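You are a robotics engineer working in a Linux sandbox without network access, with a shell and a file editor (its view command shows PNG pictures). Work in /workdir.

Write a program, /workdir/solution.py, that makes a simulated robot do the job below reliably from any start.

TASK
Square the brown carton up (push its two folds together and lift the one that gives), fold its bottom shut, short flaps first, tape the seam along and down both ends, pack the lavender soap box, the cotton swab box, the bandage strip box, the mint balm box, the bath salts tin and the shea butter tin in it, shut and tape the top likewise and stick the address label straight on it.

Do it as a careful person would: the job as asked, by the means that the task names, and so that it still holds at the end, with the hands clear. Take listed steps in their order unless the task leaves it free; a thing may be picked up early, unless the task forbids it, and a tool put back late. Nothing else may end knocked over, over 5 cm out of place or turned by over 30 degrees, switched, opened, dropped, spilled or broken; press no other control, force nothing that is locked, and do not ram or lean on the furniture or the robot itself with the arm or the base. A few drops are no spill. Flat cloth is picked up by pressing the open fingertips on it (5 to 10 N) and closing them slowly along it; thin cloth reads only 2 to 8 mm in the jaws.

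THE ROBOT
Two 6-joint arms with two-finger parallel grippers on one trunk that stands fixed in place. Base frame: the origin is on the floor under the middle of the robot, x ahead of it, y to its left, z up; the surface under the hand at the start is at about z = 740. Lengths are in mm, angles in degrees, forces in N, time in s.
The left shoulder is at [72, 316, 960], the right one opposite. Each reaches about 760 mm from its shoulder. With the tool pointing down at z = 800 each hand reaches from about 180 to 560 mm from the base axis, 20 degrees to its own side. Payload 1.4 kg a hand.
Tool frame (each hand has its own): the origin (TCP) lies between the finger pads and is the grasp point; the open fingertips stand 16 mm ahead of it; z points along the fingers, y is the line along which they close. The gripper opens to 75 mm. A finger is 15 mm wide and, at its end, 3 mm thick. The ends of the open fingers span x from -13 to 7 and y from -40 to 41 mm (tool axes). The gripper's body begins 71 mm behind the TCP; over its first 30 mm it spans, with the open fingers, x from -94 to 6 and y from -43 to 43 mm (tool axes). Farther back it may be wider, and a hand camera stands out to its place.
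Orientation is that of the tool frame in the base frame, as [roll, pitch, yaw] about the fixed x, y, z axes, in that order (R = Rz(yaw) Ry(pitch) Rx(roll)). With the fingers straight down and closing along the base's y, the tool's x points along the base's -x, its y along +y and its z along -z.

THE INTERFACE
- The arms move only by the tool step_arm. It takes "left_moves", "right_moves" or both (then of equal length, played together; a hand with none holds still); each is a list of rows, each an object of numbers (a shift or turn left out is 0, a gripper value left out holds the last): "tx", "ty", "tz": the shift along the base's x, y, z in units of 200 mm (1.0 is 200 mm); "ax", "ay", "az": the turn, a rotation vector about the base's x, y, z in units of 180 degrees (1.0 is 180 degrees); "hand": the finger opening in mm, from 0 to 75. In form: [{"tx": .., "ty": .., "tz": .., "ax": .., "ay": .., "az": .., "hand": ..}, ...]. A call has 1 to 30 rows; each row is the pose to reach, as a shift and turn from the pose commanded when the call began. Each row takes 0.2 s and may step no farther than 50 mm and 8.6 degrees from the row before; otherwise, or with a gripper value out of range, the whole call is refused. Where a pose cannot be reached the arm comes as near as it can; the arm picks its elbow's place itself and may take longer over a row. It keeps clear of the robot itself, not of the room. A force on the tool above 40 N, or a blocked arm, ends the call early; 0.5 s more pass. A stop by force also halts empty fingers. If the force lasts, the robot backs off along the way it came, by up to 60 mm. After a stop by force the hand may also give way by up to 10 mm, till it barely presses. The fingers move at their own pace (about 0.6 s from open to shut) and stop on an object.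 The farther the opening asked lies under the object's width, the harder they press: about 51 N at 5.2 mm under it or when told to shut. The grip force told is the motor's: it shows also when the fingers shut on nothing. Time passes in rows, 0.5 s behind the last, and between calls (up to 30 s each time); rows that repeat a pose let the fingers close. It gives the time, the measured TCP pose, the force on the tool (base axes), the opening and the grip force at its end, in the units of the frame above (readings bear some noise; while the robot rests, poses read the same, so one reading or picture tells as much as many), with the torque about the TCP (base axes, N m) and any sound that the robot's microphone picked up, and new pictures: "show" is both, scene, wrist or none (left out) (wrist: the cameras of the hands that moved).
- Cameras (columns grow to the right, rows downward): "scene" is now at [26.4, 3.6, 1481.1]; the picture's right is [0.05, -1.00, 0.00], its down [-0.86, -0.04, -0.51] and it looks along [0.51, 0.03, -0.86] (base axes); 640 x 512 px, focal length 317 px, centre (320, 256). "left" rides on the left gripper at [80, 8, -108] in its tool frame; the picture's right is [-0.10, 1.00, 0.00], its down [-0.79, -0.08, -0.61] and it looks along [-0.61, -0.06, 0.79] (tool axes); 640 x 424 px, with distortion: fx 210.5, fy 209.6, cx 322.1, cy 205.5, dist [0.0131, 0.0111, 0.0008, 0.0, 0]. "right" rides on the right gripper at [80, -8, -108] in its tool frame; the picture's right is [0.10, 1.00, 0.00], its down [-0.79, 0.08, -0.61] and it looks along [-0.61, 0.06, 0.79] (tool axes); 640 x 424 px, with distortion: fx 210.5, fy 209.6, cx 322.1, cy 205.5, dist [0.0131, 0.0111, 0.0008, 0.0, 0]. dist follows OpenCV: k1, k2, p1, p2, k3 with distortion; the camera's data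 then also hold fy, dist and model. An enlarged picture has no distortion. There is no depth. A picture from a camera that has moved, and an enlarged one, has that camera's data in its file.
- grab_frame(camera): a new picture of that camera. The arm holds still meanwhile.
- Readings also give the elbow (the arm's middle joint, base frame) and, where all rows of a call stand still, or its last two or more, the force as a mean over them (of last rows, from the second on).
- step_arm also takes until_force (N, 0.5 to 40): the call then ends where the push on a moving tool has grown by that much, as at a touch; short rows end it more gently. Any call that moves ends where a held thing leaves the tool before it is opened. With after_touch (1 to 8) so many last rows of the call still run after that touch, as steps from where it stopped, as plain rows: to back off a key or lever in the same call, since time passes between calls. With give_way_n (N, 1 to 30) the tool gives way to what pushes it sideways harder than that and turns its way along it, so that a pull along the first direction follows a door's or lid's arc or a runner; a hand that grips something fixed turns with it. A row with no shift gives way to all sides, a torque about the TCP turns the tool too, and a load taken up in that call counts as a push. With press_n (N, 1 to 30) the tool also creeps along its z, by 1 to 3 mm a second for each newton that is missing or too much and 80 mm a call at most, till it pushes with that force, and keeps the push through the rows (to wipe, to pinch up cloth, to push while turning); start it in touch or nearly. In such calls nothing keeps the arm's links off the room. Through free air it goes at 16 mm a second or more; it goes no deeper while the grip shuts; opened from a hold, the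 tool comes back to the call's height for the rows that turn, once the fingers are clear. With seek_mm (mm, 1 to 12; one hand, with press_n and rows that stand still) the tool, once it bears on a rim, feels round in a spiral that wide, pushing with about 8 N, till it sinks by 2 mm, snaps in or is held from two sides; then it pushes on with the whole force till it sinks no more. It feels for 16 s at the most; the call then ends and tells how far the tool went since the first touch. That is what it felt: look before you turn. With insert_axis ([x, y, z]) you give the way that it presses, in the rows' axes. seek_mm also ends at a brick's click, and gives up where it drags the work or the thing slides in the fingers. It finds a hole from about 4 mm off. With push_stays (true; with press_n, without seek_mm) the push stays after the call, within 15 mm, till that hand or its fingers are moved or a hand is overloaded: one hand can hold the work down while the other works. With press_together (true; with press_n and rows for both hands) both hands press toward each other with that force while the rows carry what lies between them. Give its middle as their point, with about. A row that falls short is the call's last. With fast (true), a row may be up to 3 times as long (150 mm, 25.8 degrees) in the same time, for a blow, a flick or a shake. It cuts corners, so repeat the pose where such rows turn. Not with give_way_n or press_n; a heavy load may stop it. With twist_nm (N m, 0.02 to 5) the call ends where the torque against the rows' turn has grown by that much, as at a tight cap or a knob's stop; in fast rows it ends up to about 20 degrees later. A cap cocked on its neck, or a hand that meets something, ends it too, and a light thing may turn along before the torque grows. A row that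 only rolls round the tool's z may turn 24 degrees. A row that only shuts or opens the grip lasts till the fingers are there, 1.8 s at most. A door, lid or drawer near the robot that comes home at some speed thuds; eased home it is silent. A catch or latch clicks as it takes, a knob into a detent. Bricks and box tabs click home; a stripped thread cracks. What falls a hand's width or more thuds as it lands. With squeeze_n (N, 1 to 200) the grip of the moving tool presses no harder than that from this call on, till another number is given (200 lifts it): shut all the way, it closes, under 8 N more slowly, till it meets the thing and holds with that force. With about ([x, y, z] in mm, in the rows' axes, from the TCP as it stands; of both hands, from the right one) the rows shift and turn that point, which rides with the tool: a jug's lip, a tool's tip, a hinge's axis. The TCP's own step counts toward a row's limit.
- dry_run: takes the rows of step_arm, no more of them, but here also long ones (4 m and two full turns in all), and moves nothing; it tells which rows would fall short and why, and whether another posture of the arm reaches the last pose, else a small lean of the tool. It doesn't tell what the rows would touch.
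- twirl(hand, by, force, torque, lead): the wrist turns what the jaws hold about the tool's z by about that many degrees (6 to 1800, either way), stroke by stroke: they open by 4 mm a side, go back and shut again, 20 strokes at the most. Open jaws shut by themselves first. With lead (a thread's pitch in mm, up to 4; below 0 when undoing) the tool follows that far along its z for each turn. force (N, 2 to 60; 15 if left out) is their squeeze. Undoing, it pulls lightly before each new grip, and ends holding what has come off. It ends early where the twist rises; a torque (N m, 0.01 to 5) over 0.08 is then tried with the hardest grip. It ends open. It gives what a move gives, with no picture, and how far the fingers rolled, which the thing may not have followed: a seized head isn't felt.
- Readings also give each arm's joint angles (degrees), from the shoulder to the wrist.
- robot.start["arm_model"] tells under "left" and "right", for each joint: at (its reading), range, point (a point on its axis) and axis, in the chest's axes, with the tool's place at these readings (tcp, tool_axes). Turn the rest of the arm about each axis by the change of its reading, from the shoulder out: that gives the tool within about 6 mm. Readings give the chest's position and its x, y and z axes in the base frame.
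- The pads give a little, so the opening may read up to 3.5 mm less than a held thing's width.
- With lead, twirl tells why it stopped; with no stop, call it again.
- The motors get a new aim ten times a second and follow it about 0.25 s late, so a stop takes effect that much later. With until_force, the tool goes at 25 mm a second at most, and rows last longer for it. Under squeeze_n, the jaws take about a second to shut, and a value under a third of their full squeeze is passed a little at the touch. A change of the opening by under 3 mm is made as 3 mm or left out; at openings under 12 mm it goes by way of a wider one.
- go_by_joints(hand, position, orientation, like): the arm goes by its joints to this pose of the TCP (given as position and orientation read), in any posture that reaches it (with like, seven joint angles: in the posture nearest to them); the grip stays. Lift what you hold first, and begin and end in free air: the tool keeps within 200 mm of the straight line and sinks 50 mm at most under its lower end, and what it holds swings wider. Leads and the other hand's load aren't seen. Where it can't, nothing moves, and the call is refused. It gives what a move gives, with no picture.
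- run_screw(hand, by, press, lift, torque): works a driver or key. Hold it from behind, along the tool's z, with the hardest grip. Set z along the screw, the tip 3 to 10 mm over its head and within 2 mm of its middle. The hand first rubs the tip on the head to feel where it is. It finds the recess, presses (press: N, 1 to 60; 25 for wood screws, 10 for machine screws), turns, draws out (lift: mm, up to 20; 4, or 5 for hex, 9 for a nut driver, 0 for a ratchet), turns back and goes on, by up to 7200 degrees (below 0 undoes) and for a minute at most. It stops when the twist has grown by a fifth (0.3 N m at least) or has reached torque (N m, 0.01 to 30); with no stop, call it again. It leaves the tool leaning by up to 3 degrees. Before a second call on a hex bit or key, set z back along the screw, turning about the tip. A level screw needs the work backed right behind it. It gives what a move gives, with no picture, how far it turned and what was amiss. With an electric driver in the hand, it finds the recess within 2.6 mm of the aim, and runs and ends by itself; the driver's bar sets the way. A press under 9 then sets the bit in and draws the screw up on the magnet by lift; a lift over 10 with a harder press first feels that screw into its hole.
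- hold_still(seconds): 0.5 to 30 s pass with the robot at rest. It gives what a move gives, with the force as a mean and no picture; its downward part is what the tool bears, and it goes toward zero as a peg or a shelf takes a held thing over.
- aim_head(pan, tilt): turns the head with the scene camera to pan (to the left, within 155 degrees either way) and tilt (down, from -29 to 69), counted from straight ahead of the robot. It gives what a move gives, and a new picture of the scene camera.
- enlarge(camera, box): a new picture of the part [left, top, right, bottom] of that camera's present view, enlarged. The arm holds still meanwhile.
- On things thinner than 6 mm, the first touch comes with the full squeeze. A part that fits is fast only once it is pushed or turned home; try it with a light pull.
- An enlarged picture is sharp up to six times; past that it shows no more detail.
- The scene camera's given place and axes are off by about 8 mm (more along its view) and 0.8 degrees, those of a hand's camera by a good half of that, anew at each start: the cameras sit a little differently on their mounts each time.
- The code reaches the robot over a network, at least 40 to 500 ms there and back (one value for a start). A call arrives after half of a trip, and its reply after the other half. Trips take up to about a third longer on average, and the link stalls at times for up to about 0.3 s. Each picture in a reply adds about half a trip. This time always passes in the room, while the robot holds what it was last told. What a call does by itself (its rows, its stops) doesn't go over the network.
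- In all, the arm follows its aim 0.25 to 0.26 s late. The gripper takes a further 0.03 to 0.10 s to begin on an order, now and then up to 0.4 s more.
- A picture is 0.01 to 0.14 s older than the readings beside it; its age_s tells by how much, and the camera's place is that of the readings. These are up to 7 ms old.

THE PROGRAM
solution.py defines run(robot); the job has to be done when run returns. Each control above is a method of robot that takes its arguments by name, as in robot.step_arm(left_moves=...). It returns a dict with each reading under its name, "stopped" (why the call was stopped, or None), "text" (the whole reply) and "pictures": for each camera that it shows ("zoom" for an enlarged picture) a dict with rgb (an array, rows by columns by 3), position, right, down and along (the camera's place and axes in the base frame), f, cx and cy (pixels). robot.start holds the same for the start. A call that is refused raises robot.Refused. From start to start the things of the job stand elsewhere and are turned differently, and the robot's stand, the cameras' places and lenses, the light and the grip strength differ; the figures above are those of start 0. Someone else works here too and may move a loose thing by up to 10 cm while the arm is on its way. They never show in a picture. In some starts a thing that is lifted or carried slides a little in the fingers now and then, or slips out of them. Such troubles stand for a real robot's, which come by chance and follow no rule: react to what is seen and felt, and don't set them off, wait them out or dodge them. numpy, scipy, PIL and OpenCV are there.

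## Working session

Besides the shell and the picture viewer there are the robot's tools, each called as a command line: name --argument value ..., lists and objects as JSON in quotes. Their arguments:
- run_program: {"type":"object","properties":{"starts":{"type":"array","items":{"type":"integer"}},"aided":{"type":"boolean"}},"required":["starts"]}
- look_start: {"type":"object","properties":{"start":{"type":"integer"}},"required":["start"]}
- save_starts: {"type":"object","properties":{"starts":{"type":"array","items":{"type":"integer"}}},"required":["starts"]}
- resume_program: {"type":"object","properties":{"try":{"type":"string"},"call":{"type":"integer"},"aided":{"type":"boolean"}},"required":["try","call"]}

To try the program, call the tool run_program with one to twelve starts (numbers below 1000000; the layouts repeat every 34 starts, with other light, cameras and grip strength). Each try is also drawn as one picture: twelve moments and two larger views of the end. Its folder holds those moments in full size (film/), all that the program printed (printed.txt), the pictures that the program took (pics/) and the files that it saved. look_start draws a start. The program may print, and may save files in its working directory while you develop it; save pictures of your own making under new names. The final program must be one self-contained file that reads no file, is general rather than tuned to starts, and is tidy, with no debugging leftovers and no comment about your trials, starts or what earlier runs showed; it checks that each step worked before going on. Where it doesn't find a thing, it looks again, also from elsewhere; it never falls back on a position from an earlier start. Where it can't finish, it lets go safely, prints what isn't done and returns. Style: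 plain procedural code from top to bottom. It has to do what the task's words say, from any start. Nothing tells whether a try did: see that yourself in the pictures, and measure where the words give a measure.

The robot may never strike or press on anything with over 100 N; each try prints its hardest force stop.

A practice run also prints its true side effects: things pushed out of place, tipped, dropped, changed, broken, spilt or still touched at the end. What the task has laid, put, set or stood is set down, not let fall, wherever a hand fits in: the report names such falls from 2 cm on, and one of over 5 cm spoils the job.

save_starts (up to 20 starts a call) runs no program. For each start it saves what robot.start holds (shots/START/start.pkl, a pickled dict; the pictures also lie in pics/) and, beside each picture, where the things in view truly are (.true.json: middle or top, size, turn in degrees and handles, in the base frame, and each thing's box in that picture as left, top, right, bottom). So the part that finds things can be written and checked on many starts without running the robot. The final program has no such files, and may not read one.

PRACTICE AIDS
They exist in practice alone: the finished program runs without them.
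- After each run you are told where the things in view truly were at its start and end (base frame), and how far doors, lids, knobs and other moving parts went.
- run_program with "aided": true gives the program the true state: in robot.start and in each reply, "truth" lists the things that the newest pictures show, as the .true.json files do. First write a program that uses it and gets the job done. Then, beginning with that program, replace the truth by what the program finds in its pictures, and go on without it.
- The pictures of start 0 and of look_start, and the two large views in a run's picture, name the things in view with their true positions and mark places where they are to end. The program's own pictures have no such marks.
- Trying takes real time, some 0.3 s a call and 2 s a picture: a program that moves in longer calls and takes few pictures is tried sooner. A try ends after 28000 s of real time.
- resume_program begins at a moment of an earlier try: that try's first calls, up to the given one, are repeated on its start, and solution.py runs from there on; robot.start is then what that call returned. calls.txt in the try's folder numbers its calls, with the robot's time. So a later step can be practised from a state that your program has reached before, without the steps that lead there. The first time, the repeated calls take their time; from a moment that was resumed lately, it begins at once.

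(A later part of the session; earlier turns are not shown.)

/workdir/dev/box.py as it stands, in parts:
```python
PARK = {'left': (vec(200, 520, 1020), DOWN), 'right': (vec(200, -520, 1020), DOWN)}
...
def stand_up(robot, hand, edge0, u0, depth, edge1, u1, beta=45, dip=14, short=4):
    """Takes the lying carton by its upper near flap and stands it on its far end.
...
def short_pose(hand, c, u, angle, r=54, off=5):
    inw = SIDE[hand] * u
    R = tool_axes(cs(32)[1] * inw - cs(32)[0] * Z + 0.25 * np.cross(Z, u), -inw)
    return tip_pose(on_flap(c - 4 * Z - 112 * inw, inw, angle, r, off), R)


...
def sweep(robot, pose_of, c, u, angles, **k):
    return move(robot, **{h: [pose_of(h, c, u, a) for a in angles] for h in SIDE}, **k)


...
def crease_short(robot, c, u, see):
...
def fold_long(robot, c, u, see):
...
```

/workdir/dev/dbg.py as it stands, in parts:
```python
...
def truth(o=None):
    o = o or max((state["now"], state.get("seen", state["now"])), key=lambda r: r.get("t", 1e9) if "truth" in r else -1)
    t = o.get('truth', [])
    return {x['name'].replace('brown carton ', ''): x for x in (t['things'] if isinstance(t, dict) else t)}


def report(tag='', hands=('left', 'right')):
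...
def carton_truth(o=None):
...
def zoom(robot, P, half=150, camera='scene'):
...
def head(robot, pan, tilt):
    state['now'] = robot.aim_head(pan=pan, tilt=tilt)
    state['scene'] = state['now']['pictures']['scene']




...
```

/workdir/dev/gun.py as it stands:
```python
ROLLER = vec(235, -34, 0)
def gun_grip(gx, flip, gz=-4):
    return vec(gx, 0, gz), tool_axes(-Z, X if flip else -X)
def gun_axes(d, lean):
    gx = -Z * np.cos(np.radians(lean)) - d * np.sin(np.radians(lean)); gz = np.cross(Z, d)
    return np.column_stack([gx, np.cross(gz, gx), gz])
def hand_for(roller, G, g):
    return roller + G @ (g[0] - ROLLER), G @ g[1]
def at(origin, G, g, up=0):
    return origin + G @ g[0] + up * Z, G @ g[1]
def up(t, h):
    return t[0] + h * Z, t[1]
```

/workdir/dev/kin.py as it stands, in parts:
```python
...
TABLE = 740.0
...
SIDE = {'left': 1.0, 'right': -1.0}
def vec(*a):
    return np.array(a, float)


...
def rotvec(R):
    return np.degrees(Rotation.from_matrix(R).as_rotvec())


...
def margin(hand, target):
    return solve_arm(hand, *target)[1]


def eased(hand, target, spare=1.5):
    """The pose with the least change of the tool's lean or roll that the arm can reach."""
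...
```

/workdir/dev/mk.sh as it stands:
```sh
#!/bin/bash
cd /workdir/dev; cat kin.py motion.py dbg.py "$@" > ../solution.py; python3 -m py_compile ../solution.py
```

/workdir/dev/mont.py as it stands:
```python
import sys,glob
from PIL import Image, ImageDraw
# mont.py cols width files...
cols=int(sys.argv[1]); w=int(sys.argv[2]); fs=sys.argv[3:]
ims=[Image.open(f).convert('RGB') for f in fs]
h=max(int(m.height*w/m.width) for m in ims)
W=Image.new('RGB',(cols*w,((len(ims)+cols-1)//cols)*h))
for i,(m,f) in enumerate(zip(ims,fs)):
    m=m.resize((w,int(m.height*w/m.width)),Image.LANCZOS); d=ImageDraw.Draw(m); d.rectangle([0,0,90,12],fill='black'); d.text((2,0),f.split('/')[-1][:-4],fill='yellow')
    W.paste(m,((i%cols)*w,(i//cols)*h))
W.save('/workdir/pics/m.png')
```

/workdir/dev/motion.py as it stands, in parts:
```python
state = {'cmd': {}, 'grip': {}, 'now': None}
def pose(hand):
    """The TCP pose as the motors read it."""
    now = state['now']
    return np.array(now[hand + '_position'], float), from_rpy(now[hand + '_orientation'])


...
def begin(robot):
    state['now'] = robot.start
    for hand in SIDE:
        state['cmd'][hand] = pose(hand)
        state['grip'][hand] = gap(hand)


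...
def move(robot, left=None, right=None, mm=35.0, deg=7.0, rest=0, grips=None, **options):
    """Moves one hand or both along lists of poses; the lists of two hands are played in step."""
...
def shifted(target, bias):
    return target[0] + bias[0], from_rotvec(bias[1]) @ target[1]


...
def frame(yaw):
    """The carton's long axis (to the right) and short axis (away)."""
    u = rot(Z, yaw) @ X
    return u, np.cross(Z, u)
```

```bash
cd /workdir; tail -3 runs/046_start25/calls.txt; tail -12 runs/046_start25/printed.txt; cat dev/e8.py; cat dev/v.sh; cat dev/lay.py; python3 dev/lay.py
```

```text
26 59.6 s enlarge
27 62.4 s step_arm
28 62.6 s enlarge
[35.8] 68 | l p[443. 117. 756.] e[-3.  6.  2.] a[ 1.  0. -1.] F[3. 4. 6.] g0 | r p[ 444. -180.  888.] e[ -1. -18.   1.] a[-5. -0.  0.] F[-1. -9. 10.] g0
     [443.0, 4.0, 742.0] 0 [62.4, 62.4, 117.6]
[40.3] shifted | l p[446.  10. 758.] e[  2.   9. -10.] a[ 4. -1.  1.] F[0. 5. 1.] g0 | r p[ 444. -288.  891.] e[ -1. -10.   1.] a[-3. -0.  0.] F[-4. -2.  5.] g0
     [443.0, -106.0, 743.0] 1 [64.3, 115.7]
[43.7] 105 | l p[444.   5. 760.] e[ 1.  4. -5.] a[ 2. -1.  0.] F[-4.  3.  0.] g0 | r p[ 443. -194.  893.] e[-2.  1.  4.] a[ 1.  0. -1.] F[-0. -1.  2.] g0
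     [442.0, -113.0, 747.0] 3 [107.8, 107.8, 72.2]
[46.8] 135 | l p[445.   7. 756.] e[ 1.  6. -9.] a[ 3. -1.  1.] F[-1.  4. -4.] g0 | r p[ 443. -156.  856.] e[-3. -8. 11.] a[-1.  1. -0.] F[-2. -8. 18.] g0
     [442.0, -124.0, 750.0] 4 [135.0, 135.0, 45.0]
[59.5] free | l p[446.  15. 757.] e[ 1.  0. -2.] a[ 1. -0.  0.] F[-0. -1. -2.] g0 | r p[ 446. -276.  893.] e[ 1. -0.  2.] a[-0. -0. -0.] F[-5.  0. -0.] g0
     [442.0, -120.0, 742.0] 0 [91.7, 91.7]
[62.4] end | l p[445. 114. 950.] e[ 0. -1. -2.] a[-0.  0.  0.] F[-0.  0. -2.] g0 | r p[ 448. -317. 1019.] e[ 3. -1. -2.] a[-0. -0. -0.] F[ 1.  0. -0.] g0
     [442.0, -120.0, 742.0] 0 [91.7, 91.7, 88.3]
def run(robot):
    begin(robot)
    head(robot, 0, 55)
    c, u = vec(445, 25, 912), rot(Z, -91) @ X
    def see(tag):
        report(tag); zoom(robot, c, 230); carton_truth()
    def sp(h, c, u, a):
        return short_pose(h, c, u, a, r=50)
    move(robot, **{h: [(lambda t: (t[0] + 50 * Z, t[1]))(sp(h, c, u, -25)), sp(h, c, u, -20)] for h in SIDE}, grips={'left': 0, 'right': 0})
    sweep(robot, sp, c, u, np.linspace(-20, 90, 12), mm=8)
    sweep(robot, sp, c, u, np.linspace(90, 128, 5), mm=6, rest=2); see('short 128')
    for dwell in (1, 8, 30, 120):
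        for k in range(int(np.ceil(dwell / 30))):
            state['now'] = robot.hold_still(seconds=min(dwell, 30))
        carton_truth()
        sweep(robot, sp, c, u, np.linspace(128, 30, 5), mm=20); see(f'let go after {dwell}')
        sweep(robot, sp, c, u, np.linspace(30, 128, 5), mm=12)
    lift(robot, -25, mm=6, rest=2); see('deeper')
    state['now'] = robot.hold_still(seconds=15); carton_truth()
    lift(robot, 90, mm=10); see('up')
#!/bin/bash
# v.sh cols width [glob] : montage of the last run's zooms
cd /workdir; d=$(ls -dt runs/* | head -1); echo $d; python3 dev/mont.py $1 $2 $(ls $d/pics/*${3:-zoom}.png | tail -${4:-12})
import json,numpy as np,glob
for s in range(0,34):
    T={}
    for f in glob.glob(f'shots/{s}/pics/*.true.json'):
        d=json.load(open(f)); d=d['things'] if isinstance(d,dict) else d
        for x in d: T[x['name']]=x
    c=T.get('brown carton'); l=T.get('address label')
    it=np.array([v['centre'][:2] for k,v in T.items() if k.endswith(('box','tin'))])
    if c is None: m=None; yaw=None
    else:
        yaw=c['yaw']; a=np.radians(yaw); u=np.array([np.cos(a),np.sin(a)]); m=(np.array(c['centre'][:2])+75*u).round(0)
    print(s,m,yaw,'lab',l and l['centre'][:2],l and l['yaw'],'n',len(it),'x',it[:,0].min(),it[:,0].max(),'y',it[:,1].min(),it[:,1].max())
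0 [414.  30.] -101.0 lab [480.0, -398.0] -90.0 n 6 x 395.0 510.0 y 297.0 465.0
1 [471.  10.] -90.0 lab [530.0, -398.0] -90.0 n 6 x 535.0 724.0 y 373.0 523.0
2 [364. -22.] -82.0 lab [430.0, -448.0] -90.0 n 6 x 400.0 598.0 y 283.0 467.0
3 [380.  -4.] -81.0 lab [464.0, -433.0] -86.0 n 6 x 374.0 546.0 y 326.0 447.0
4 [438. -25.] -67.0 lab [530.0, -498.0] -90.0 n 6 x 428.0 620.0 y 270.0 429.0
5 [401. -48.] -91.0 lab [466.0, -440.0] -87.0 n 6 x 342.0 531.0 y 224.0 422.0
6 [414. -47.] -101.0 lab [430.0, -448.0] -90.0 n 6 x 347.0 535.0 y 251.0 449.0
7 [507. -16.] -96.0 lab [530.0, -448.0] -90.0 n 6 x 409.0 578.0 y 334.0 450.0
8 [459.  26.] -107.0 lab [480.0, -398.0] -90.0 n 6 x 414.0 543.0 y 361.0 538.0
9 None None lab [568.0, -371.0] -88.0 n 6 x 557.0 747.0 y 314.0 468.0
10 [365.  -7.] -87.0 lab [469.0, -420.0] -89.0 n 6 x 354.0 509.0 y 279.0 469.0
11 None None lab [561.0, -426.0] -88.0 n 6 x 425.0 617.0 y 313.0 473.0
12 [417.  39.] -91.0 lab [480.0, -348.0] -90.0 n 6 x 412.0 610.0 y 393.0 574.0
13 [370. -90.] -90.0 lab [430.0, -498.0] -90.0 n 6 x 368.0 564.0 y 212.0 405.0
14 [548. -11.] -66.0 lab [565.0, -434.0] -88.0 n 6 x 429.0 569.0 y 267.0 450.0
15 [393. -73.] -77.0 lab [418.0, -492.0] -87.0 n 6 x 419.0 568.0 y 242.0 430.0
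16 [511.  62.] -78.0 lab [512.0, -378.0] -91.0 n 6 x 499.0 670.0 y 339.0 458.0
17 None None lab [464.0, -390.0] -88.0 n 6 x 346.0 522.0 y 386.0 512.0
18 [408. -59.] -90.0 lab [465.0, -442.0] -88.0 n 6 x 365.0 554.0 y 267.0 419.0
19 [392. -81.] -97.0 lab [411.0, -474.0] -93.0 n 6 x 388.0 586.0 y 218.0 397.0
20 [420.  91.] -82.0 lab [515.0, -350.0] -89.0 n 6 x 407.0 555.0 y 398.0 585.0
21 None None lab [515.0, -330.0] -86.0 n 6 x 383.0 581.0 y 345.0 525.0
22 [377.  85.] -98.0 lab [414.0, -377.0] -89.0 n 6 x 363.0 551.0 y 369.0 518.0
23 [421.  60.] -90.0 lab [480.0, -348.0] -90.0 n 6 x 350.0 537.0 y 413.0 561.0
24 [403.  -9.] -71.0 lab [462.0, -427.0] -91.0 n 6 x 456.0 604.0 y 286.0 473.0
25 [ 325. -113.] -85.0 lab [430.0, -498.0] -90.0 n 6 x 360.0 485.0 y 195.0 369.0
26 None None lab [566.0, -317.0] -86.0 n 6 x 563.0 746.0 y 359.0 558.0
27 [498. -31.] -76.0 lab [520.0, -426.0] -87.0 n 6 x 474.0 615.0 y 294.0 477.0
28 [492. -50.] -97.0 lab [593.0, -451.0] -89.0 n 6 x 424.0 563.0 y 229.0 412.0
29 [464.  45.] -97.0 lab [580.0, -398.0] -90.0 n 6 x 454.0 622.0 y 336.0 451.0
30 [421. -90.] -90.0 lab [480.0, -498.0] -90.0 n 6 x 437.0 622.0 y 288.0 432.0
31 [498. -25.] -83.0 lab [565.0, -426.0] -90.0 n 6 x 446.0 630.0 y 294.0 436.0
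32 [404.  81.] -85.0 lab [464.0, -380.0] -93.0 n 6 x 333.0 459.0 y 352.0 527.0
33 [465. -54.] -113.0 lab [530.0, -498.0] -90.0 n 6 x 478.0 674.0 y 218.0 389.0
```

```bash
cd /workdir/dev; sed -i '1a GUN_MIDDLE, GUN_WEIGHT = vec(108, 16, 0), 4.2' gun.py
cat > e14.py <<'EOF'
def run(robot):
    begin(robot)
    head(robot, 0, 58)
    c0 = truth()['brown carton']; label = vec(430, -498, 824)
    u0, v0 = frame(c0['yaw']); u, v = frame(-66)
    goal = vec(465, -60, TABLE)
    move(robot, right=PARK['right'])
    stand_up(robot, 'left', vec(*c0['centre'][:2], TABLE) + 123 * v0, u0, 246, goal - 77 * v, u)
    def see(tag):
        report(tag); zoom(robot, goal + 170 * Z, 230); carton_truth()
    def where():
        c = truth()['brown carton']; u, v = frame(c['yaw']); return vec(*c['centre'][:2], 912) + 77 * v, u
    see('stood')
    c, u = where(); print(c, u)
    crease_short(robot, c, u, see); see('creased')
    c, u = where(); print(c, u)
    fold_long(robot, c, u, see)
EOF
./mk.sh box.py gun.py e14.py
```

```text
(no output)
```

resume_program --try "046_start25" --call 28 --aided true

```text
start 25: the program ran to its end; ended at 177 s after 58 calls; force stops 1, the hardest at 44 N; side effects: none; picture: runs/047_start25/film.png
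truly, at the start (base frame, mm): brown carton middle [318.0, -38.0, 742.0], turned -85.0 degrees; lavender soap box middle [360.0, 359.0, 763.0], turned 5.0 degrees; brown carton inside top [276.0, -41.0, 818.0], turned -85.0 degrees; cotton swab box middle [470.0, 369.0, 764.0], turned 5.0 degrees; bandage strip box middle [368.0, 275.0, 762.0], turned 5.0 degrees; mint balm box middle [477.0, 285.0, 766.0], turned 5.0 degrees; bath salts tin middle [375.0, 195.0, 773.0], turned 5.0 degrees; shea butter tin middle [485.0, 205.0, 766.0], turned 5.0 degrees; address label middle [430.0, -498.0, 824.0], turned -90.0 degrees; toiletries work board middle [423.0, 275.0, 744.0], turned 5.0 degrees; brown carton front bottom flap middle [232.0, -45.0, 742.0], turned to 0.0 degrees (shut 90.0, open 0.0); brown carton left bottom flap middle [233.0, -10.0, 748.0], turned to 0.0 degrees (shut 90.0, open 0.0); brown carton left wall middle [315.0, -3.0, 748.0], turned to 2.0 degrees (shut 90.0, open 0.0); brown carton back bottom flap middle [244.0, -194.0, 751.0], turned to 0.0 degrees (shut 90.0, open 0.0); brown carton back wall middle [330.0, -187.0, 751.0], turned to 178.0 degrees (shut 90.0, open 0.0); brown carton front top flap middle [404.0, -31.0, 742.0], turned to 0.0 degrees (shut 90.0, open 0.0)
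truly, at the end (base frame, mm): brown carton middle [491.0, -160.0, 864.0], turned -64.0 degrees; brown carton inside top [560.0, -126.0, 906.0], turned -64.0 degrees; cotton swab box middle [470.0, 369.0, 764.0], turned 5.0 degrees; bandage strip box middle [368.0, 275.0, 762.0], turned 5.0 degrees; mint balm box middle [477.0, 285.0, 766.0], turned 5.0 degrees; bath salts tin middle [375.0, 195.0, 773.0], turned 5.0 degrees; shea butter tin middle [485.0, 205.0, 766.0], turned 5.0 degrees; address label middle [430.0, -498.0, 824.0], turned -90.0 degrees; brown carton left bottom flap middle [515.0, -36.0, 946.0], turned to 9.7 degrees (shut 90.0, open 0.0); brown carton left wall middle [513.0, -30.0, 864.0], turned to 86.2 degrees (shut 90.0, open 0.0); brown carton front bottom flap middle [463.0, -174.0, 934.0], turned to -53.8 degrees (shut 90.0, open 0.0); brown carton left top flap middle [513.0, -30.0, 781.0], turned to 0.0 degrees (shut 90.0, open 0.0); brown carton back bottom flap middle [634.0, -101.0, 950.0], turned to -1.5 degrees (shut 90.0, open 0.0); brown carton right bottom flap middle [600.0, -205.0, 934.0], turned to 47.7 degrees (shut 90.0, open 0.0); brown carton back wall middle [633.0, -101.0, 864.0], turned to 93.8 degrees (shut 90.0, open 0.0); brown carton front top flap middle [488.0, -162.0, 778.0], turned to -5.3 degrees (shut 90.0, open 0.0)
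truly, parts that move: brown carton front bottom flap turns from 90 (shut) to 0 (open) degrees: 0 at the start, -92.4 to 2 on the way, -53.8 at the end; brown carton left bottom flap turns from 90 (shut) to 0 (open) degrees: 0 at the start, 0 to 27.5 on the way, 9.7 at the end; brown carton left wall turns from 90 (shut) to 0 (open) degrees: 2 at the start, 2 to 135 on the way, 86.2 at the end; brown carton back bottom flap turns from 90 (shut) to 0 (open) degrees: 0 at the start, -11.8 to 0.9 on the way, -1.5 at the end; brown carton back wall turns from 90 (shut) to 0 (open) degrees: 178 at the start, 45 to 178 on the way, 93.8 at the end; brown carton front top flap turns from 90 (shut) to 0 (open) degrees: 0 at the start, -18.1 to 0 on the way, -5.3 at the end; brown carton left top flap turns from 90 (shut) to 0 (open) degrees: 0 at the start, 0 to 0 on the way, 0 at the end; brown carton back top flap turns from 90 (shut) to 0 (open) degrees: 0 at the start, 0 to 0 on the way, 0 at the end
 1.  2.] g0 | r p[ 455.  -96. 1014.] e[-3.  5. 10.] a[2. 0. 0.] F[5. 1. 1.] g0
   T: c[450.0, -166.0, 864.0] y-64.0 t90 sz[220.0, 96.0, 4.0] lbf=10 lw=90 fbf=1 ltf=0 bbf=-0 rbf=48 bw=90 
[134.4] taken | l p[428. -30. 923.] e[-1. -0.  1.] a[-0. -0. -0.] F[-0.  0. -0.] g0 | r p[ 445. -101.  998.] e[0. 0. 0.] a[0. 0. 0.] F[-4. -1.  8.] g0 STOP stopped in row 8 (right hand): the force on the tool passed its limit at 44 N (the readings are from after the stop); the commanded pose is now the measured one
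   T: c[461.0, -160.0, 863.0] y-65.0 t90 sz[220.0, 96.0, 4.0] lbf=10 lw=90 fbf=-22 ltf=0 bbf=-0 rbf=48 bw=90 
[141.2] near flat | l p[423.  14. 926.] e[ 0. -1.  1.] a[-0.  0.  0.] F[ 1. -2. -1.] g12 | r p[448. -98. 935.] e[-11.   2.  10.] a[ 1.  4. -0.] F[-3. -1. 13.] g0
   T: c[484.0, -147.0, 861.0] y-63.0 t89 sz[220.0, 96.0, 4.0] fbf=-86 lbf=10 lw=87 ltf=0 rbf=70 ftf=-18 bbf=-2 
[148.3] far gripped | l p[515.  18. 971.] e[-2.  1.  3.] a[ 0.  0. -0.] F[1. 1. 0.] g0 | r p[448. -98. 935.] e[-10.   2.  10.] a[ 1.  4. -0.] F[-3. -0. 13.] g0
   T: c[485.0, -146.0, 861.0] y-63.0 t89 sz[220.0, 96.0, 4.0] lbf=10 fbf=-86 lw=87 bbf=-2 rbf=70 ftf=-18 bw=93 
[157.2] far 60 | l p[473.  -6. 939.] e[-1.  0.  2.] a[-0.  1. -0.] F[ 0. -0.  1.] g0 | r p[449. -98. 935.] e[-10.   2.  10.] a[ 1.  4. -0.] F[-4. -1. 14.] g0
   T: c[485.0, -146.0, 861.0] y-63.0 t89 sz[220.0, 96.0, 4.0] lbf=10 fbf=-86 lw=87 ltf=0 rbf=70 ftf=-18 bbf=-2 
[163.1] on both | l p[473.  -6. 938.] e[-1.  0.  2.] a[-0.  1. -0.] F[ 0. -0.  1.] g0 | r p[491. -86. 958.] e[-1.  3.  0.] a[ 1. -1.  1.] F[-7.  0.  0.] g44
   T: c[491.0, -154.0, 864.0] y-64.0 t90 sz[220.0, 96.0, 4.0] lbf=10 lw=86 fbf=-50 bbf=-2 ltf=0 rbf=62 bw=94 
[168.5] both flat | l p[437.  20. 947.] e[-2.  0. -1.] a[ 0.  1. -0.] F[ 2. -1. -1.] g12 | r p[489. -83. 937.] e[-3.  5. 16.] a[ 3. -2.  2.] F[ 0.  0. 23.] g44
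   T: c[494.0, -155.0, 864.0] y-65.0 t90 sz[220.0, 96.0, 4.0] lbf=10 fbf=-89 lw=87 bbf=-2 rbf=78 bw=93 ltf=0 
[174.0] fork | l p[450. -22. 916.] e[-1.  1. -1.] a[ 1.  0. -0.] F[ 4. -2.  1.] g50 | r p[489. -83. 937.] e[-3.  5. 15.] a[ 3. -2.  2.] F[-1.  0. 21.] g44
   T: c[493.0, -155.0, 864.0] y-65.0 t90 sz[220.0, 96.0, 4.0] lbf=10 lw=87 fbf=-92 ltf=0 bbf=-2 rbf=79 bw=93 
[176.7] held | l p[450. -22. 916.] e[-1.  1. -1.] a[ 1.  0. -0.] F[ 4. -2.  0.] g50 | r p[ 499. -101. 1003.] e[ 0.  1. -6.] a[-0. -1.  1.] F[-7.  0. -2.] g44
   T: c[491.0, -160.0, 864.0] y-64.0 t90 sz[220.0, 96.0, 4.0] lbf=10 lw=86 fbf=-54 ltf=0 bbf=-2 rbf=48 bw=94
```

```bash
cd /workdir; cat runs/047_start25/printed.txt | cut -c1-260 | head -40; cat dev/mont.py; python3 dev/mont.py 4 480 $(ls runs/047_start25/pics/*zoom.png | head -8)
```

```text
[74.0] at flap | l p[ 340. -104.  907.] e[-1.  1.  5.] a[-1. -1.  0.] F[-1.  2.  0.] g50
[77.5] gripped | l p[ 343. -107.  921.] e[ 2. -2. 19.] a[-1. -5. -0.] F[ 0. -1.  1.] g3
   T: c[442.0, -120.0, 742.0] y-90.0 t0 sz[220.0, 96.0, 4.0] bbf=-12 bw=89 lbf=0 lw=91 rbf=-0 fbf=0 btf=0 
[80.8] half | l p[ 384. -102. 1032.] e[-1.  1. -1.] a[ 1. -1. -0.] F[-2.  5. -2.] g3
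   T: c[352.0, -128.0, 842.0] y-71.0 t44 sz[220.0, 96.0, 4.0] bbf=-1 bw=90 lbf=0 lw=90 rbf=-0 fbf=0 rw=90 
[84.8] up | l p[517. -20. 985.] e[2. 1. 2.] a[ 1. -1. -0.] F[-7.  5. -3.] g3
[86.7] down | l p[529. -16. 966.] e[ 0. -1.  7.] a[-1. -1. -0.] F[-6.  4.  3.] g3
   T: c[397.0, -92.0, 865.0] y-62.0 t90 sz[220.0, 96.0, 4.0] bbf=1 bw=93 lbf=0 rbf=-0 fbf=0 lw=87 rw=87 
[90.0] stood | l p[ 507.   28. 1015.] e[ 1. -1.  1.] a[ 0. -1.  0.] F[ 5. -2.  2.] g40 | r p[ 196. -518. 1023.] e[-4.  2.  3.] a[ 1. -0.  0.] F[ 0. -1.  1.] g0
   T: c[397.0, -91.0, 864.0] y-62.0 t90 sz[220.0, 96.0, 4.0] bbf=1 lbf=-0 bw=93 lw=87 fbf=0 rbf=0 rw=87 
[464.98696465 -54.85068967 912.        ] [ 0.46947156 -0.88294759  0.        ]
[108.9] creased | l p[ 414.   32. 1061.] e[-0.  0.  4.] a[-0. -1. -0.] F[-3.  2. -3.] g0 | r p[ 506. -144. 1058.] e[-3.  1.  1.] a[-0. -0.  0.] F[-5. -0. -4.] g0
   T: c[427.0, -142.0, 864.0] y-62.0 t90 sz[220.0, 96.0, 4.0] lbf=11 rbf=48 fbf=-2 bbf=-1 lw=89 rw=89 bw=91 
[ 494.98696465 -105.85068967  912.        ] [ 0.46947156 -0.88294759  0.        ]
[122.8] pressed | l p[382. -55. 970.] e[1. 0. 2.] a[ 0. -1.  0.] F[ 1. -1. -0.] g2 | r p[489. -44. 929.] e[-6.  4. 12.] a[1. 0. 0.] F[-8.  4.  4.] g0
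   T: c[438.0, -159.0, 864.0] y-63.0 t90 sz[220.0, 96.0, 4.0] lbf=11 lw=86 bbf=-2 fbf=2 bw=94 ltf=0 rbf=69 
[125.1] near 48 | l p[395. -48. 968.] e[0. 0. 0.] a[0. 0. 0.] F[-2. -0. -0.] g0 | r p[490. -44. 930.] e[-5.  3. 12.] a[1. 0. 0.] F[-1.  1.  0.] g0 STOP stopped in row 5 (left hand): the held thing left the tool; the commanded pose is now the measured one
   T: c[446.0, -161.0, 864.0] y-66.0 t90 sz[220.0, 96.0, 4.0] lbf=11 lw=90 bbf=-0 fbf=1 bw=90 ltf=0 rbf=69 
[132.0] near 76 | l p[428. -30. 923.] e[-1.  0.  1.] a[-0. -0. -0.] F[-3.  1.  2.] g0 | r p[ 455.  -96. 1014.] e[-3.  5. 10.] a[2. 0. 0.] F[5. 1. 1.] g0
   T: c[450.0, -166.0, 864.0] y-64.0 t90 sz[220.0, 96.0, 4.0] lbf=10 lw=90 fbf=1 ltf=0 bbf=-0 rbf=48 bw=90 
[134.4] taken | l p[428. -30. 923.] e[-1. -0.  1.] a[-0. -0. -0.] F[-0.  0. -0.] g0 | r p[ 445. -101.  998.] e[0. 0. 0.] a[0. 0. 0.] F[-4. -1.  8.] g0 STOP stopped in row 8 (right hand): the force on the tool passed its limit at 44 N (the readings are from aft
   T: c[461.0, -160.0, 863.0] y-65.0 t90 sz[220.0, 96.0, 4.0] lbf=10 lw=90 fbf=-22 ltf=0 bbf=-0 rbf=48 bw=90 
[141.2] near flat | l p[423.  14. 926.] e[ 0. -1.  1.] a[-0.  0.  0.] F[ 1. -2. -1.] g12 | r p[448. -98. 935.] e[-11.   2.  10.] a[ 1.  4. -0.] F[-3. -1. 13.] g0
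   T: c[484.0, -147.0, 861.0] y-63.0 t89 sz[220.0, 96.0, 4.0] fbf=-86 lbf=10 lw=87 ltf=0 rbf=70 ftf=-18 bbf=-2 
[148.3] far gripped | l p[515.  18. 971.] e[-2.  1.  3.] a[ 0.  0. -0.] F[1. 1. 0.] g0 | r p[448. -98. 935.] e[-10.   2.  10.] a[ 1.  4. -0.] F[-3. -0. 13.] g0
   T: c[485.0, -146.0, 861.0] y-63.0 t89 sz[220.0, 96.0, 4.0] lbf=10 fbf=-86 lw=87 bbf=-2 rbf=70 ftf=-18 bw=93 
[157.2] far 60 | l p[473.  -6. 939.] e[-1.  0.  2.] a[-0.  1. -0.] F[ 0. -0.  1.] g0 | r p[449. -98. 935.] e[-10.   2.  10.] a[ 1.  4. -0.] F[-4. -1. 14.] g0
   T: c[485.0, -146.0, 861.0] y-63.0 t89 sz[220.0, 96.0, 4.0] lbf=10 fbf=-86 lw=87 ltf=0 rbf=70 ftf=-18 bbf=-2 
[163.1] on both | l p[473.  -6. 938.] e[-1.  0.  2.] a[-0.  1. -0.] F[ 0. -0.  1.] g0 | r p[491. -86. 958.] e[-1.  3.  0.] a[ 1. -1.  1.] F[-7.  0.  0.] g44
   T: c[491.0, -154.0, 864.0] y-64.0 t90 sz[220.0, 96.0, 4.0] lbf=10 lw=86 fbf=-50 bbf=-2 ltf=0 rbf=62 bw=94 
[168.5] both flat | l p[437.  20. 947.] e[-2.  0. -1.] a[ 0.  1. -0.] F[ 2. -1. -1.] g12 | r p[489. -83. 937.] e[-3.  5. 16.] a[ 3. -2.  2.] F[ 0.  0. 23.] g44
   T: c[494.0, -155.0, 864.0] y-65.0 t90 sz[220.0, 96.0, 4.0] lbf=10 fbf=-89 lw=87 bbf=-2 rbf=78 bw=93 ltf=0 
[174.0] fork | l p[450. -22. 916.] e[-1.  1. -1.] a[ 1.  0. -0.] F[ 4. -2.  1.] g50 | r p[489. -83. 937.] e[-3.  5. 15.] a[ 3. -2.  2.] F[-1.  0. 21.] g44
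   T: c[493.0, -155.0, 864.0] y-65.0 t90 sz[220.0, 96.0, 4.0] lbf=10 lw=87 fbf=-92 ltf=0 bbf=-2 rbf=79 bw=93 
[176.7] held | l p[450. -22. 916.] e[-1.  1. -1.] a[ 1.  0. -0.] F[ 4. -2.  0.] g50 | r p[ 499. -101. 1003.] e[ 0.  1. -6.] a[-0. -1.  1.] F[-7.  0. -2.] g44
   T: c[491.0, -160.0, 864.0] y-64.0 t90 sz[220.0, 96.0, 4.0] lbf=10 lw=86 fbf=-54 ltf=0 bbf=-2 rbf=48 bw=94 
import sys,glob
from PIL import Image, ImageDraw
# mont.py cols width files...
cols=int(sys.argv[1]); w=int(sys.argv[2]); fs=sys.argv[3:]
ims=[Image.open(f).convert('RGB') for f in fs]
h=max(int(m.height*w/m.width) for m in ims)
W=Image.new('RGB',(cols*w,((len(ims)+cols-1)//cols)*h))
for i,(m,f) in enumerate(zip(ims,fs)):
    m=m.resize((w,int(m.height*w/m.width)),Image.LANCZOS); d=ImageDraw.Draw(m); d.rectangle([0,0,90,12],fill='black'); d.text((2,0),f.split('/')[-1][:-4],fill='yellow')
    W.paste(m,((i%cols)*w,(i//cols)*h))
W.save('/workdir/pics/m.png')
```

View /workdir/pics/m.png

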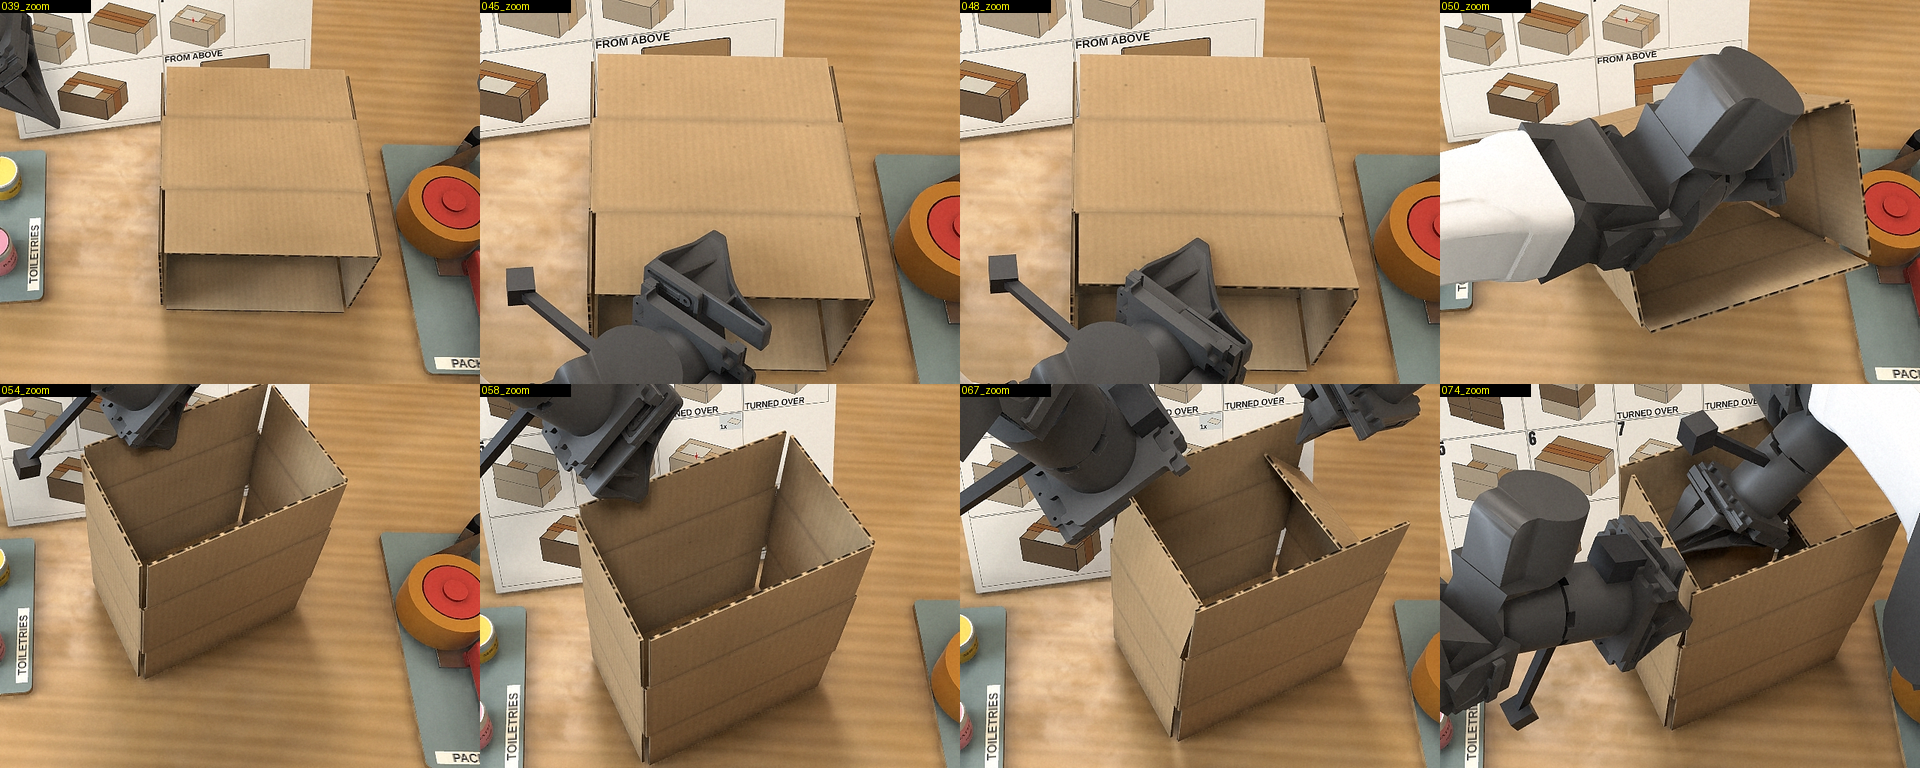

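```bash
cd /workdir/dev; sed -n 50,70p ../runs/047_start25/calls.txt
cat > e15.py <<'EOF'
def run(robot):
    begin(robot)
    head(robot, 0, 58)
    goal = vec(465, -60, TABLE)
    def see(tag):
        report(tag); zoom(robot, goal + 170 * Z, 200); carton_truth()
    c, u = vec(465, -55, 912), frame(-62)[0]
    def sp(h, c, u, a):
        return short_pose(h, c, u, a, r=50)
    print([[round(margin(h, sp(h, c, u, a))) for a in (-20, 0, 45, 90, 128)] for h in SIDE])
    move(robot, **{h: [up(sp(h, c, u, -25), 50), sp(h, c, u, -20)] for h in SIDE}, grips={'left': 0, 'right': 0}); see('start')
    for a in (-5, 10, 25, 40, 60, 90, 128):
        sweep(robot, sp, c, u, [a - 8, a], mm=8); see(str(a))
EOF
./mk.sh box.py gun.py e15.py
```

```text
50 109.1 s enlarge
51 115.9 s step_arm
52 118.2 s step_arm
53 120.5 s step_arm
54 122.8 s step_arm
55 123.0 s enlarge
56 125.1 s step_arm
57 125.2 s enlarge
58 127.8 s step_arm
59 132.0 s step_arm
60 132.1 s enlarge
61 134.4 s step_arm
62 134.6 s enlarge
63 136.0 s step_arm
64 137.7 s step_arm
65 141.2 s step_arm
66 141.4 s enlarge
67 144.6 s step_arm
68 146.3 s step_arm
69 148.3 s step_arm
70 148.5 s enlarge
```

```bash
cd /workdir/dev; sed -n 28,50p ../runs/047_start25/calls.txt | tr '\n' ';'
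```

```text
28 62.6 s enlarge;29 63.9 s aim_head;30 66.7 s step_arm;31 72.1 s step_arm;32 74.0 s step_arm;33 74.2 s enlarge;34 77.5 s step_arm;35 77.7 s enlarge;36 80.8 s step_arm;37 81.0 s enlarge;38 84.8 s step_arm;39 86.7 s step_arm;40 86.9 s enlarge;41 88.3 s step_arm;42 90.0 s step_arm;43 90.1 s enlarge;44 94.9 s step_arm;45 98.2 s step_arm;46 104.9 s step_arm;47 105.8 s step_arm;48 107.5 s step_arm;49 108.9 s step_arm;50 109.1 s enlarge;
```

resume_program --try "047_start25" --call 43 --aided true

```text
start 25: the program ran to its end; ended at 107 s after 17 calls; force stops 0; side effects: care carton left is still touched; care carton left bottom is still touched; care carton right bottom is still touched; care carton front bottom is still touched; picture: runs/048_start25/film.png
truly, at the start (base frame, mm): brown carton middle [318.0, -38.0, 742.0], turned -85.0 degrees; lavender soap box middle [360.0, 359.0, 763.0], turned 5.0 degrees; brown carton inside top [276.0, -41.0, 818.0], turned -85.0 degrees; cotton swab box middle [470.0, 369.0, 764.0], turned 5.0 degrees; bandage strip box middle [368.0, 275.0, 762.0], turned 5.0 degrees; mint balm box middle [477.0, 285.0, 766.0], turned 5.0 degrees; bath salts tin middle [375.0, 195.0, 773.0], turned 5.0 degrees; shea butter tin middle [485.0, 205.0, 766.0], turned 5.0 degrees; address label middle [430.0, -498.0, 824.0], turned -90.0 degrees; toiletries work board middle [423.0, 275.0, 744.0], turned 5.0 degrees; brown carton front bottom flap middle [232.0, -45.0, 742.0], turned to 0.0 degrees (shut 90.0, open 0.0); brown carton left bottom flap middle [233.0, -10.0, 748.0], turned to 0.0 degrees (shut 90.0, open 0.0); brown carton left wall middle [315.0, -3.0, 748.0], turned to 2.0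 degrees (shut 90.0, open 0.0); brown carton back bottom flap middle [244.0, -194.0, 751.0], turned to 0.0 degrees (shut 90.0, open 0.0); brown carton back wall middle [330.0, -187.0, 751.0], turned to 178.0 degrees (shut 90.0, open 0.0); brown carton front top flap middle [404.0, -31.0, 742.0], turned to 0.0 degrees (shut 90.0, open 0.0)
truly, at the end (base frame, mm): brown carton middle [429.0, -125.0, 864.0], turned -63.0 degrees; lavender soap box middle [360.0, 359.0, 763.0], turned 5.0 degrees; brown carton inside top [498.0, -90.0, 906.0], turned -63.0 degrees; cotton swab box middle [470.0, 369.0, 764.0], turned 5.0 degrees; bandage strip box middle [368.0, 275.0, 762.0], turned 5.0 degrees; mint balm box middle [477.0, 285.0, 766.0], turned 5.0 degrees; bath salts tin middle [375.0, 195.0, 773.0], turned 5.0 degrees; shea butter tin middle [485.0, 205.0, 766.0], turned 5.0 degrees; address label middle [430.0, -498.0, 824.0], turned -90.0 degrees; brown carton left bottom flap middle [454.0, -3.0, 944.0], turned to 20.3 degrees (shut 90.0, open 0.0); brown carton right bottom flap middle [532.0, -157.0, 904.0], turned to 95.8 degrees (shut 90.0, open 0.0); brown carton left wall middle [448.0, 9.0, 864.0], turned to 89.4 degrees (shut 90.0, open 0.0); brown carton front bottom flap middle [427.0, -126.0, 950.0], turned to -3.4 degrees (shut 90.0, open 0.0); brown carton right wall middle [549.0, -191.0, 864.0], turned to 89.4 degrees (shut 90.0, open 0.0); brown carton back wall middle [567.0, -57.0, 864.0], turned to 90.6 degrees (shut 90.0, open 0.0); brown carton back bottom flap middle [568.0, -56.0, 950.0], turned to -1.4 degrees (shut 90.0, open 0.0)
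truly, parts that move: brown carton front bottom flap turns from 90 (shut) to 0 (open) degrees: 0 at the start, -3.4 to 0.3 on the way, -3.4 at the end; brown carton left bottom flap turns from 90 (shut) to 0 (open) degrees: 0 at the start, 0 to 26.5 on the way, 20.3 at the end; brown carton left wall turns from 90 (shut) to 0 (open) degrees: 2 at the start, 2 to 91.7 on the way, 89.4 at the end; brown carton back bottom flap turns from 90 (shut) to 0 (open) degrees: 0 at the start, -11.8 to 0.9 on the way, -1.4 at the end; brown carton back wall turns from 90 (shut) to 0 (open) degrees: 178 at the start, 88.3 to 178 on the way, 90.6 at the end; brown carton front top flap turns from 90 (shut) to 0 (open) degrees: 0 at the start, 0 to 0 on the way, 0 at the end; brown carton left top flap turns from 90 (shut) to 0 (open) degrees: 0 at the start, 0 to 0 on the way, 0 at the end; brown carton right wall turns from 90 (shut) to 0 (open) degrees: 91.7 at the start, 85.6 to 91.7 on the way, 89.4 at the end
[[55, 53, 54, 60, 67], [3, 5, 11, 14, 13]]
[96.2] start | l p[393.  70. 970.] e[-2.  2.  3.] a[-0.  0. -0.] F[-3.  4. -1.] g0 | r p[ 529. -186.  968.] e[ 1. -3.  1.] a[ 0. -1. -0.] F[ 2. -1.  2.] g0
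   T: c[397.0, -91.0, 864.0] y-62.0 t90 sz[220.0, 96.0, 4.0] rbf=0 lbf=-0 rw=87 lw=87 bbf=1 fbf=0 ltf=0 
[97.5] -5 | l p[399.  58. 973.] e[-1.  0.  3.] a[-0. -0. -1.] F[-3.  3. -2.] g0 | r p[ 522. -174.  968.] e[ 0. -3. -2.] a[ 0. -0. -0.] F[7. 0. 2.] g0
   T: c[396.0, -90.0, 864.0] y-62.0 t90 sz[220.0, 96.0, 4.0] rbf=0 lbf=-0 rw=87 lw=87 bbf=1 fbf=0 bw=93 
[98.9] 10 | l p[404.  48. 973.] e[-3.  2.  2.] a[ 0.  0. -1.] F[-4.  4. -0.] g0 | r p[ 518. -164.  970.] e[ 2. -4. -2.] a[-0. -1. -0.] F[ 8. -2.  1.] g0
   T: c[395.0, -86.0, 864.0] y-62.0 t90 sz[220.0, 96.0, 4.0] rbf=6 lbf=6 lw=87 rw=87 fbf=0 bbf=1 bw=93 
[100.3] 25 | l p[409.  39. 970.] e[-4.  5.  1.] a[ 1.  0. -0.] F[-4.  5. -0.] g0 | r p[ 517. -157.  967.] e[ 7. -9. -2.] a[-1. -2. -1.] F[ 6. -3.  2.] g0
   T: c[397.0, -86.0, 864.0] y-62.0 t90 sz[220.0, 96.0, 4.0] lbf=14 rbf=11 lw=86 rw=86 fbf=0 bbf=1 bw=94 
[101.7] 40 | l p[413.  38. 962.] e[-6. 14. -1.] a[3. 1. 0.] F[-4.  8.  0.] g0 | r p[ 516. -152.  962.] e[ 11. -14.  -1.] a[-3. -3. -1.] F[ 9. -5.  4.] g0
   T: c[397.0, -85.0, 864.0] y-62.0 t90 sz[220.0, 96.0, 4.0] lbf=18 rbf=17 lw=86 rw=86 fbf=0 bbf=1 bw=94 
[103.2] 60 | l p[414.  38. 947.] e[-10.  24.  -4.] a[6. 2. 1.] F[-6. 11.  3.] g0 | r p[ 511. -139.  951.] e[ 12. -12.   1.] a[-3. -3. -1.] F[ 7. -4.  6.] g0
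   T: c[397.0, -87.0, 864.0] y-61.0 t90 sz[220.0, 96.0, 4.0] rbf=43 lbf=23 lw=86 rw=86 bbf=-1 fbf=0 bw=94 
[105.0] 90 | l p[421.  36. 932.] e[-7. 31.  5.] a[7. 0. 2.] F[-7. 10. 20.] g0 | r p[ 515. -131.  933.] e[ 21. -12.   7.] a[-2. -6. -1.] F[ 4. -6.  9.] g0
   T: c[410.0, -94.0, 864.0] y-60.0 t90 sz[220.0, 96.0, 4.0] rbf=74 lbf=26 lw=87 rw=87 bbf=-2 fbf=0 bw=93 
[107.0] 128 | l p[443.  14. 919.] e[18.  2. 25.] a[ 0. -6.  2.] F[-8.  6. 22.] g0 | r p[ 503. -122.  905.] e[ 5.  4. 11.] a[ 2. -2. -0.] F[-1. -1. 10.] g0
   T: c[429.0, -125.0, 864.0] y-63.0 t90 sz[220.0, 96.0, 4.0] lbf=20 rbf=96 lw=89 fbf=-3 rw=89 bw=91 bbf=-1
```

```bash
cd /workdir; dev/v.sh 4 480 zoom 8
```

```text
runs/048_start25
```

View /workdir/pics/m.png

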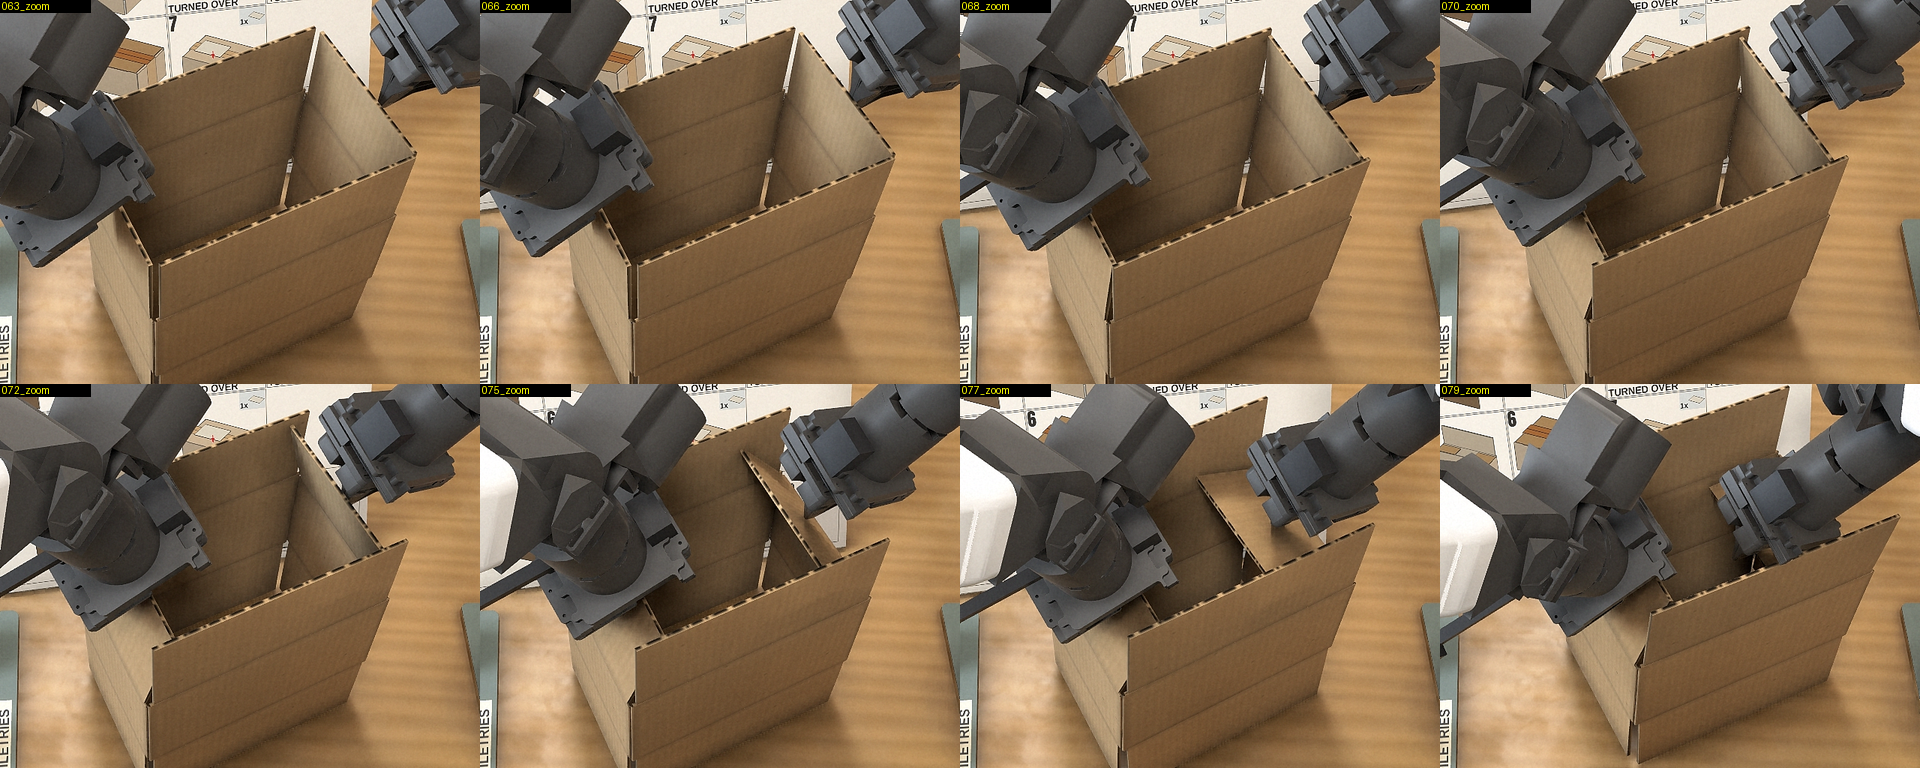

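```bash
cd /workdir/dev; cat >> motion.py <<'EOF'


def lag(hand, most=45.0):
    """The shift and turn by which the command leads the read pose."""
    (p, R), (pc, Rc) = pose(hand), state['cmd'][hand]
    k = min(1, most / max(1e-6, np.linalg.norm(pc - p)))
    return k * (pc - p), k * rotvec(Rc @ R.T)


def lead(robot, most=45.0, left=None, right=None, **options):
    """Goes from pose to pose against a load, each time leading by as much as the hand lagged before."""
    ways = {h: w for h, w in (('left', left), ('right', right)) if w is not None}
    for i in range(len(next(iter(ways.values())))):
        stopped = move(robot, **{h: shifted(eased(h, w[i]), lag(h, most)) for h, w in ways.items()}, **options)
        if stopped:
            return stopped
EOF
cat > e15.py <<'EOF'
def run(robot):
    begin(robot)
    head(robot, 0, 58)
    goal = vec(465, -60, TABLE)
    def see(tag):
        report(tag); zoom(robot, goal + 170 * Z, 200); carton_truth()
    c, u = vec(465, -55, 912), frame(-62)[0]
    def sp(h, a):
        return short_pose(h, c, u, a, r=np.interp(a, [30, 90], [62, 54]))
    move(robot, **{h: [up(sp(h, -25), 50), sp(h, -20)] for h in SIDE}, grips={'left': 0, 'right': 0}); see('start')
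    for aa in ((-5, 8, 18), (28, 40), (52, 64), (78, 92), (106, 118), (126,)):
        lead(robot, **{h: [sp(h, a) for a in aa] for h in SIDE}, mm=8); see(str(aa))
    state['now'] = robot.hold_still(seconds=6)
    move(robot, **{h: [sp(h, a) for a in (100, 70, 40)] + [up(sp(h, 40), 90)] for h in SIDE}, mm=20); see('free')
EOF
./mk.sh box.py gun.py e15.py
```

```text
(no output)
```

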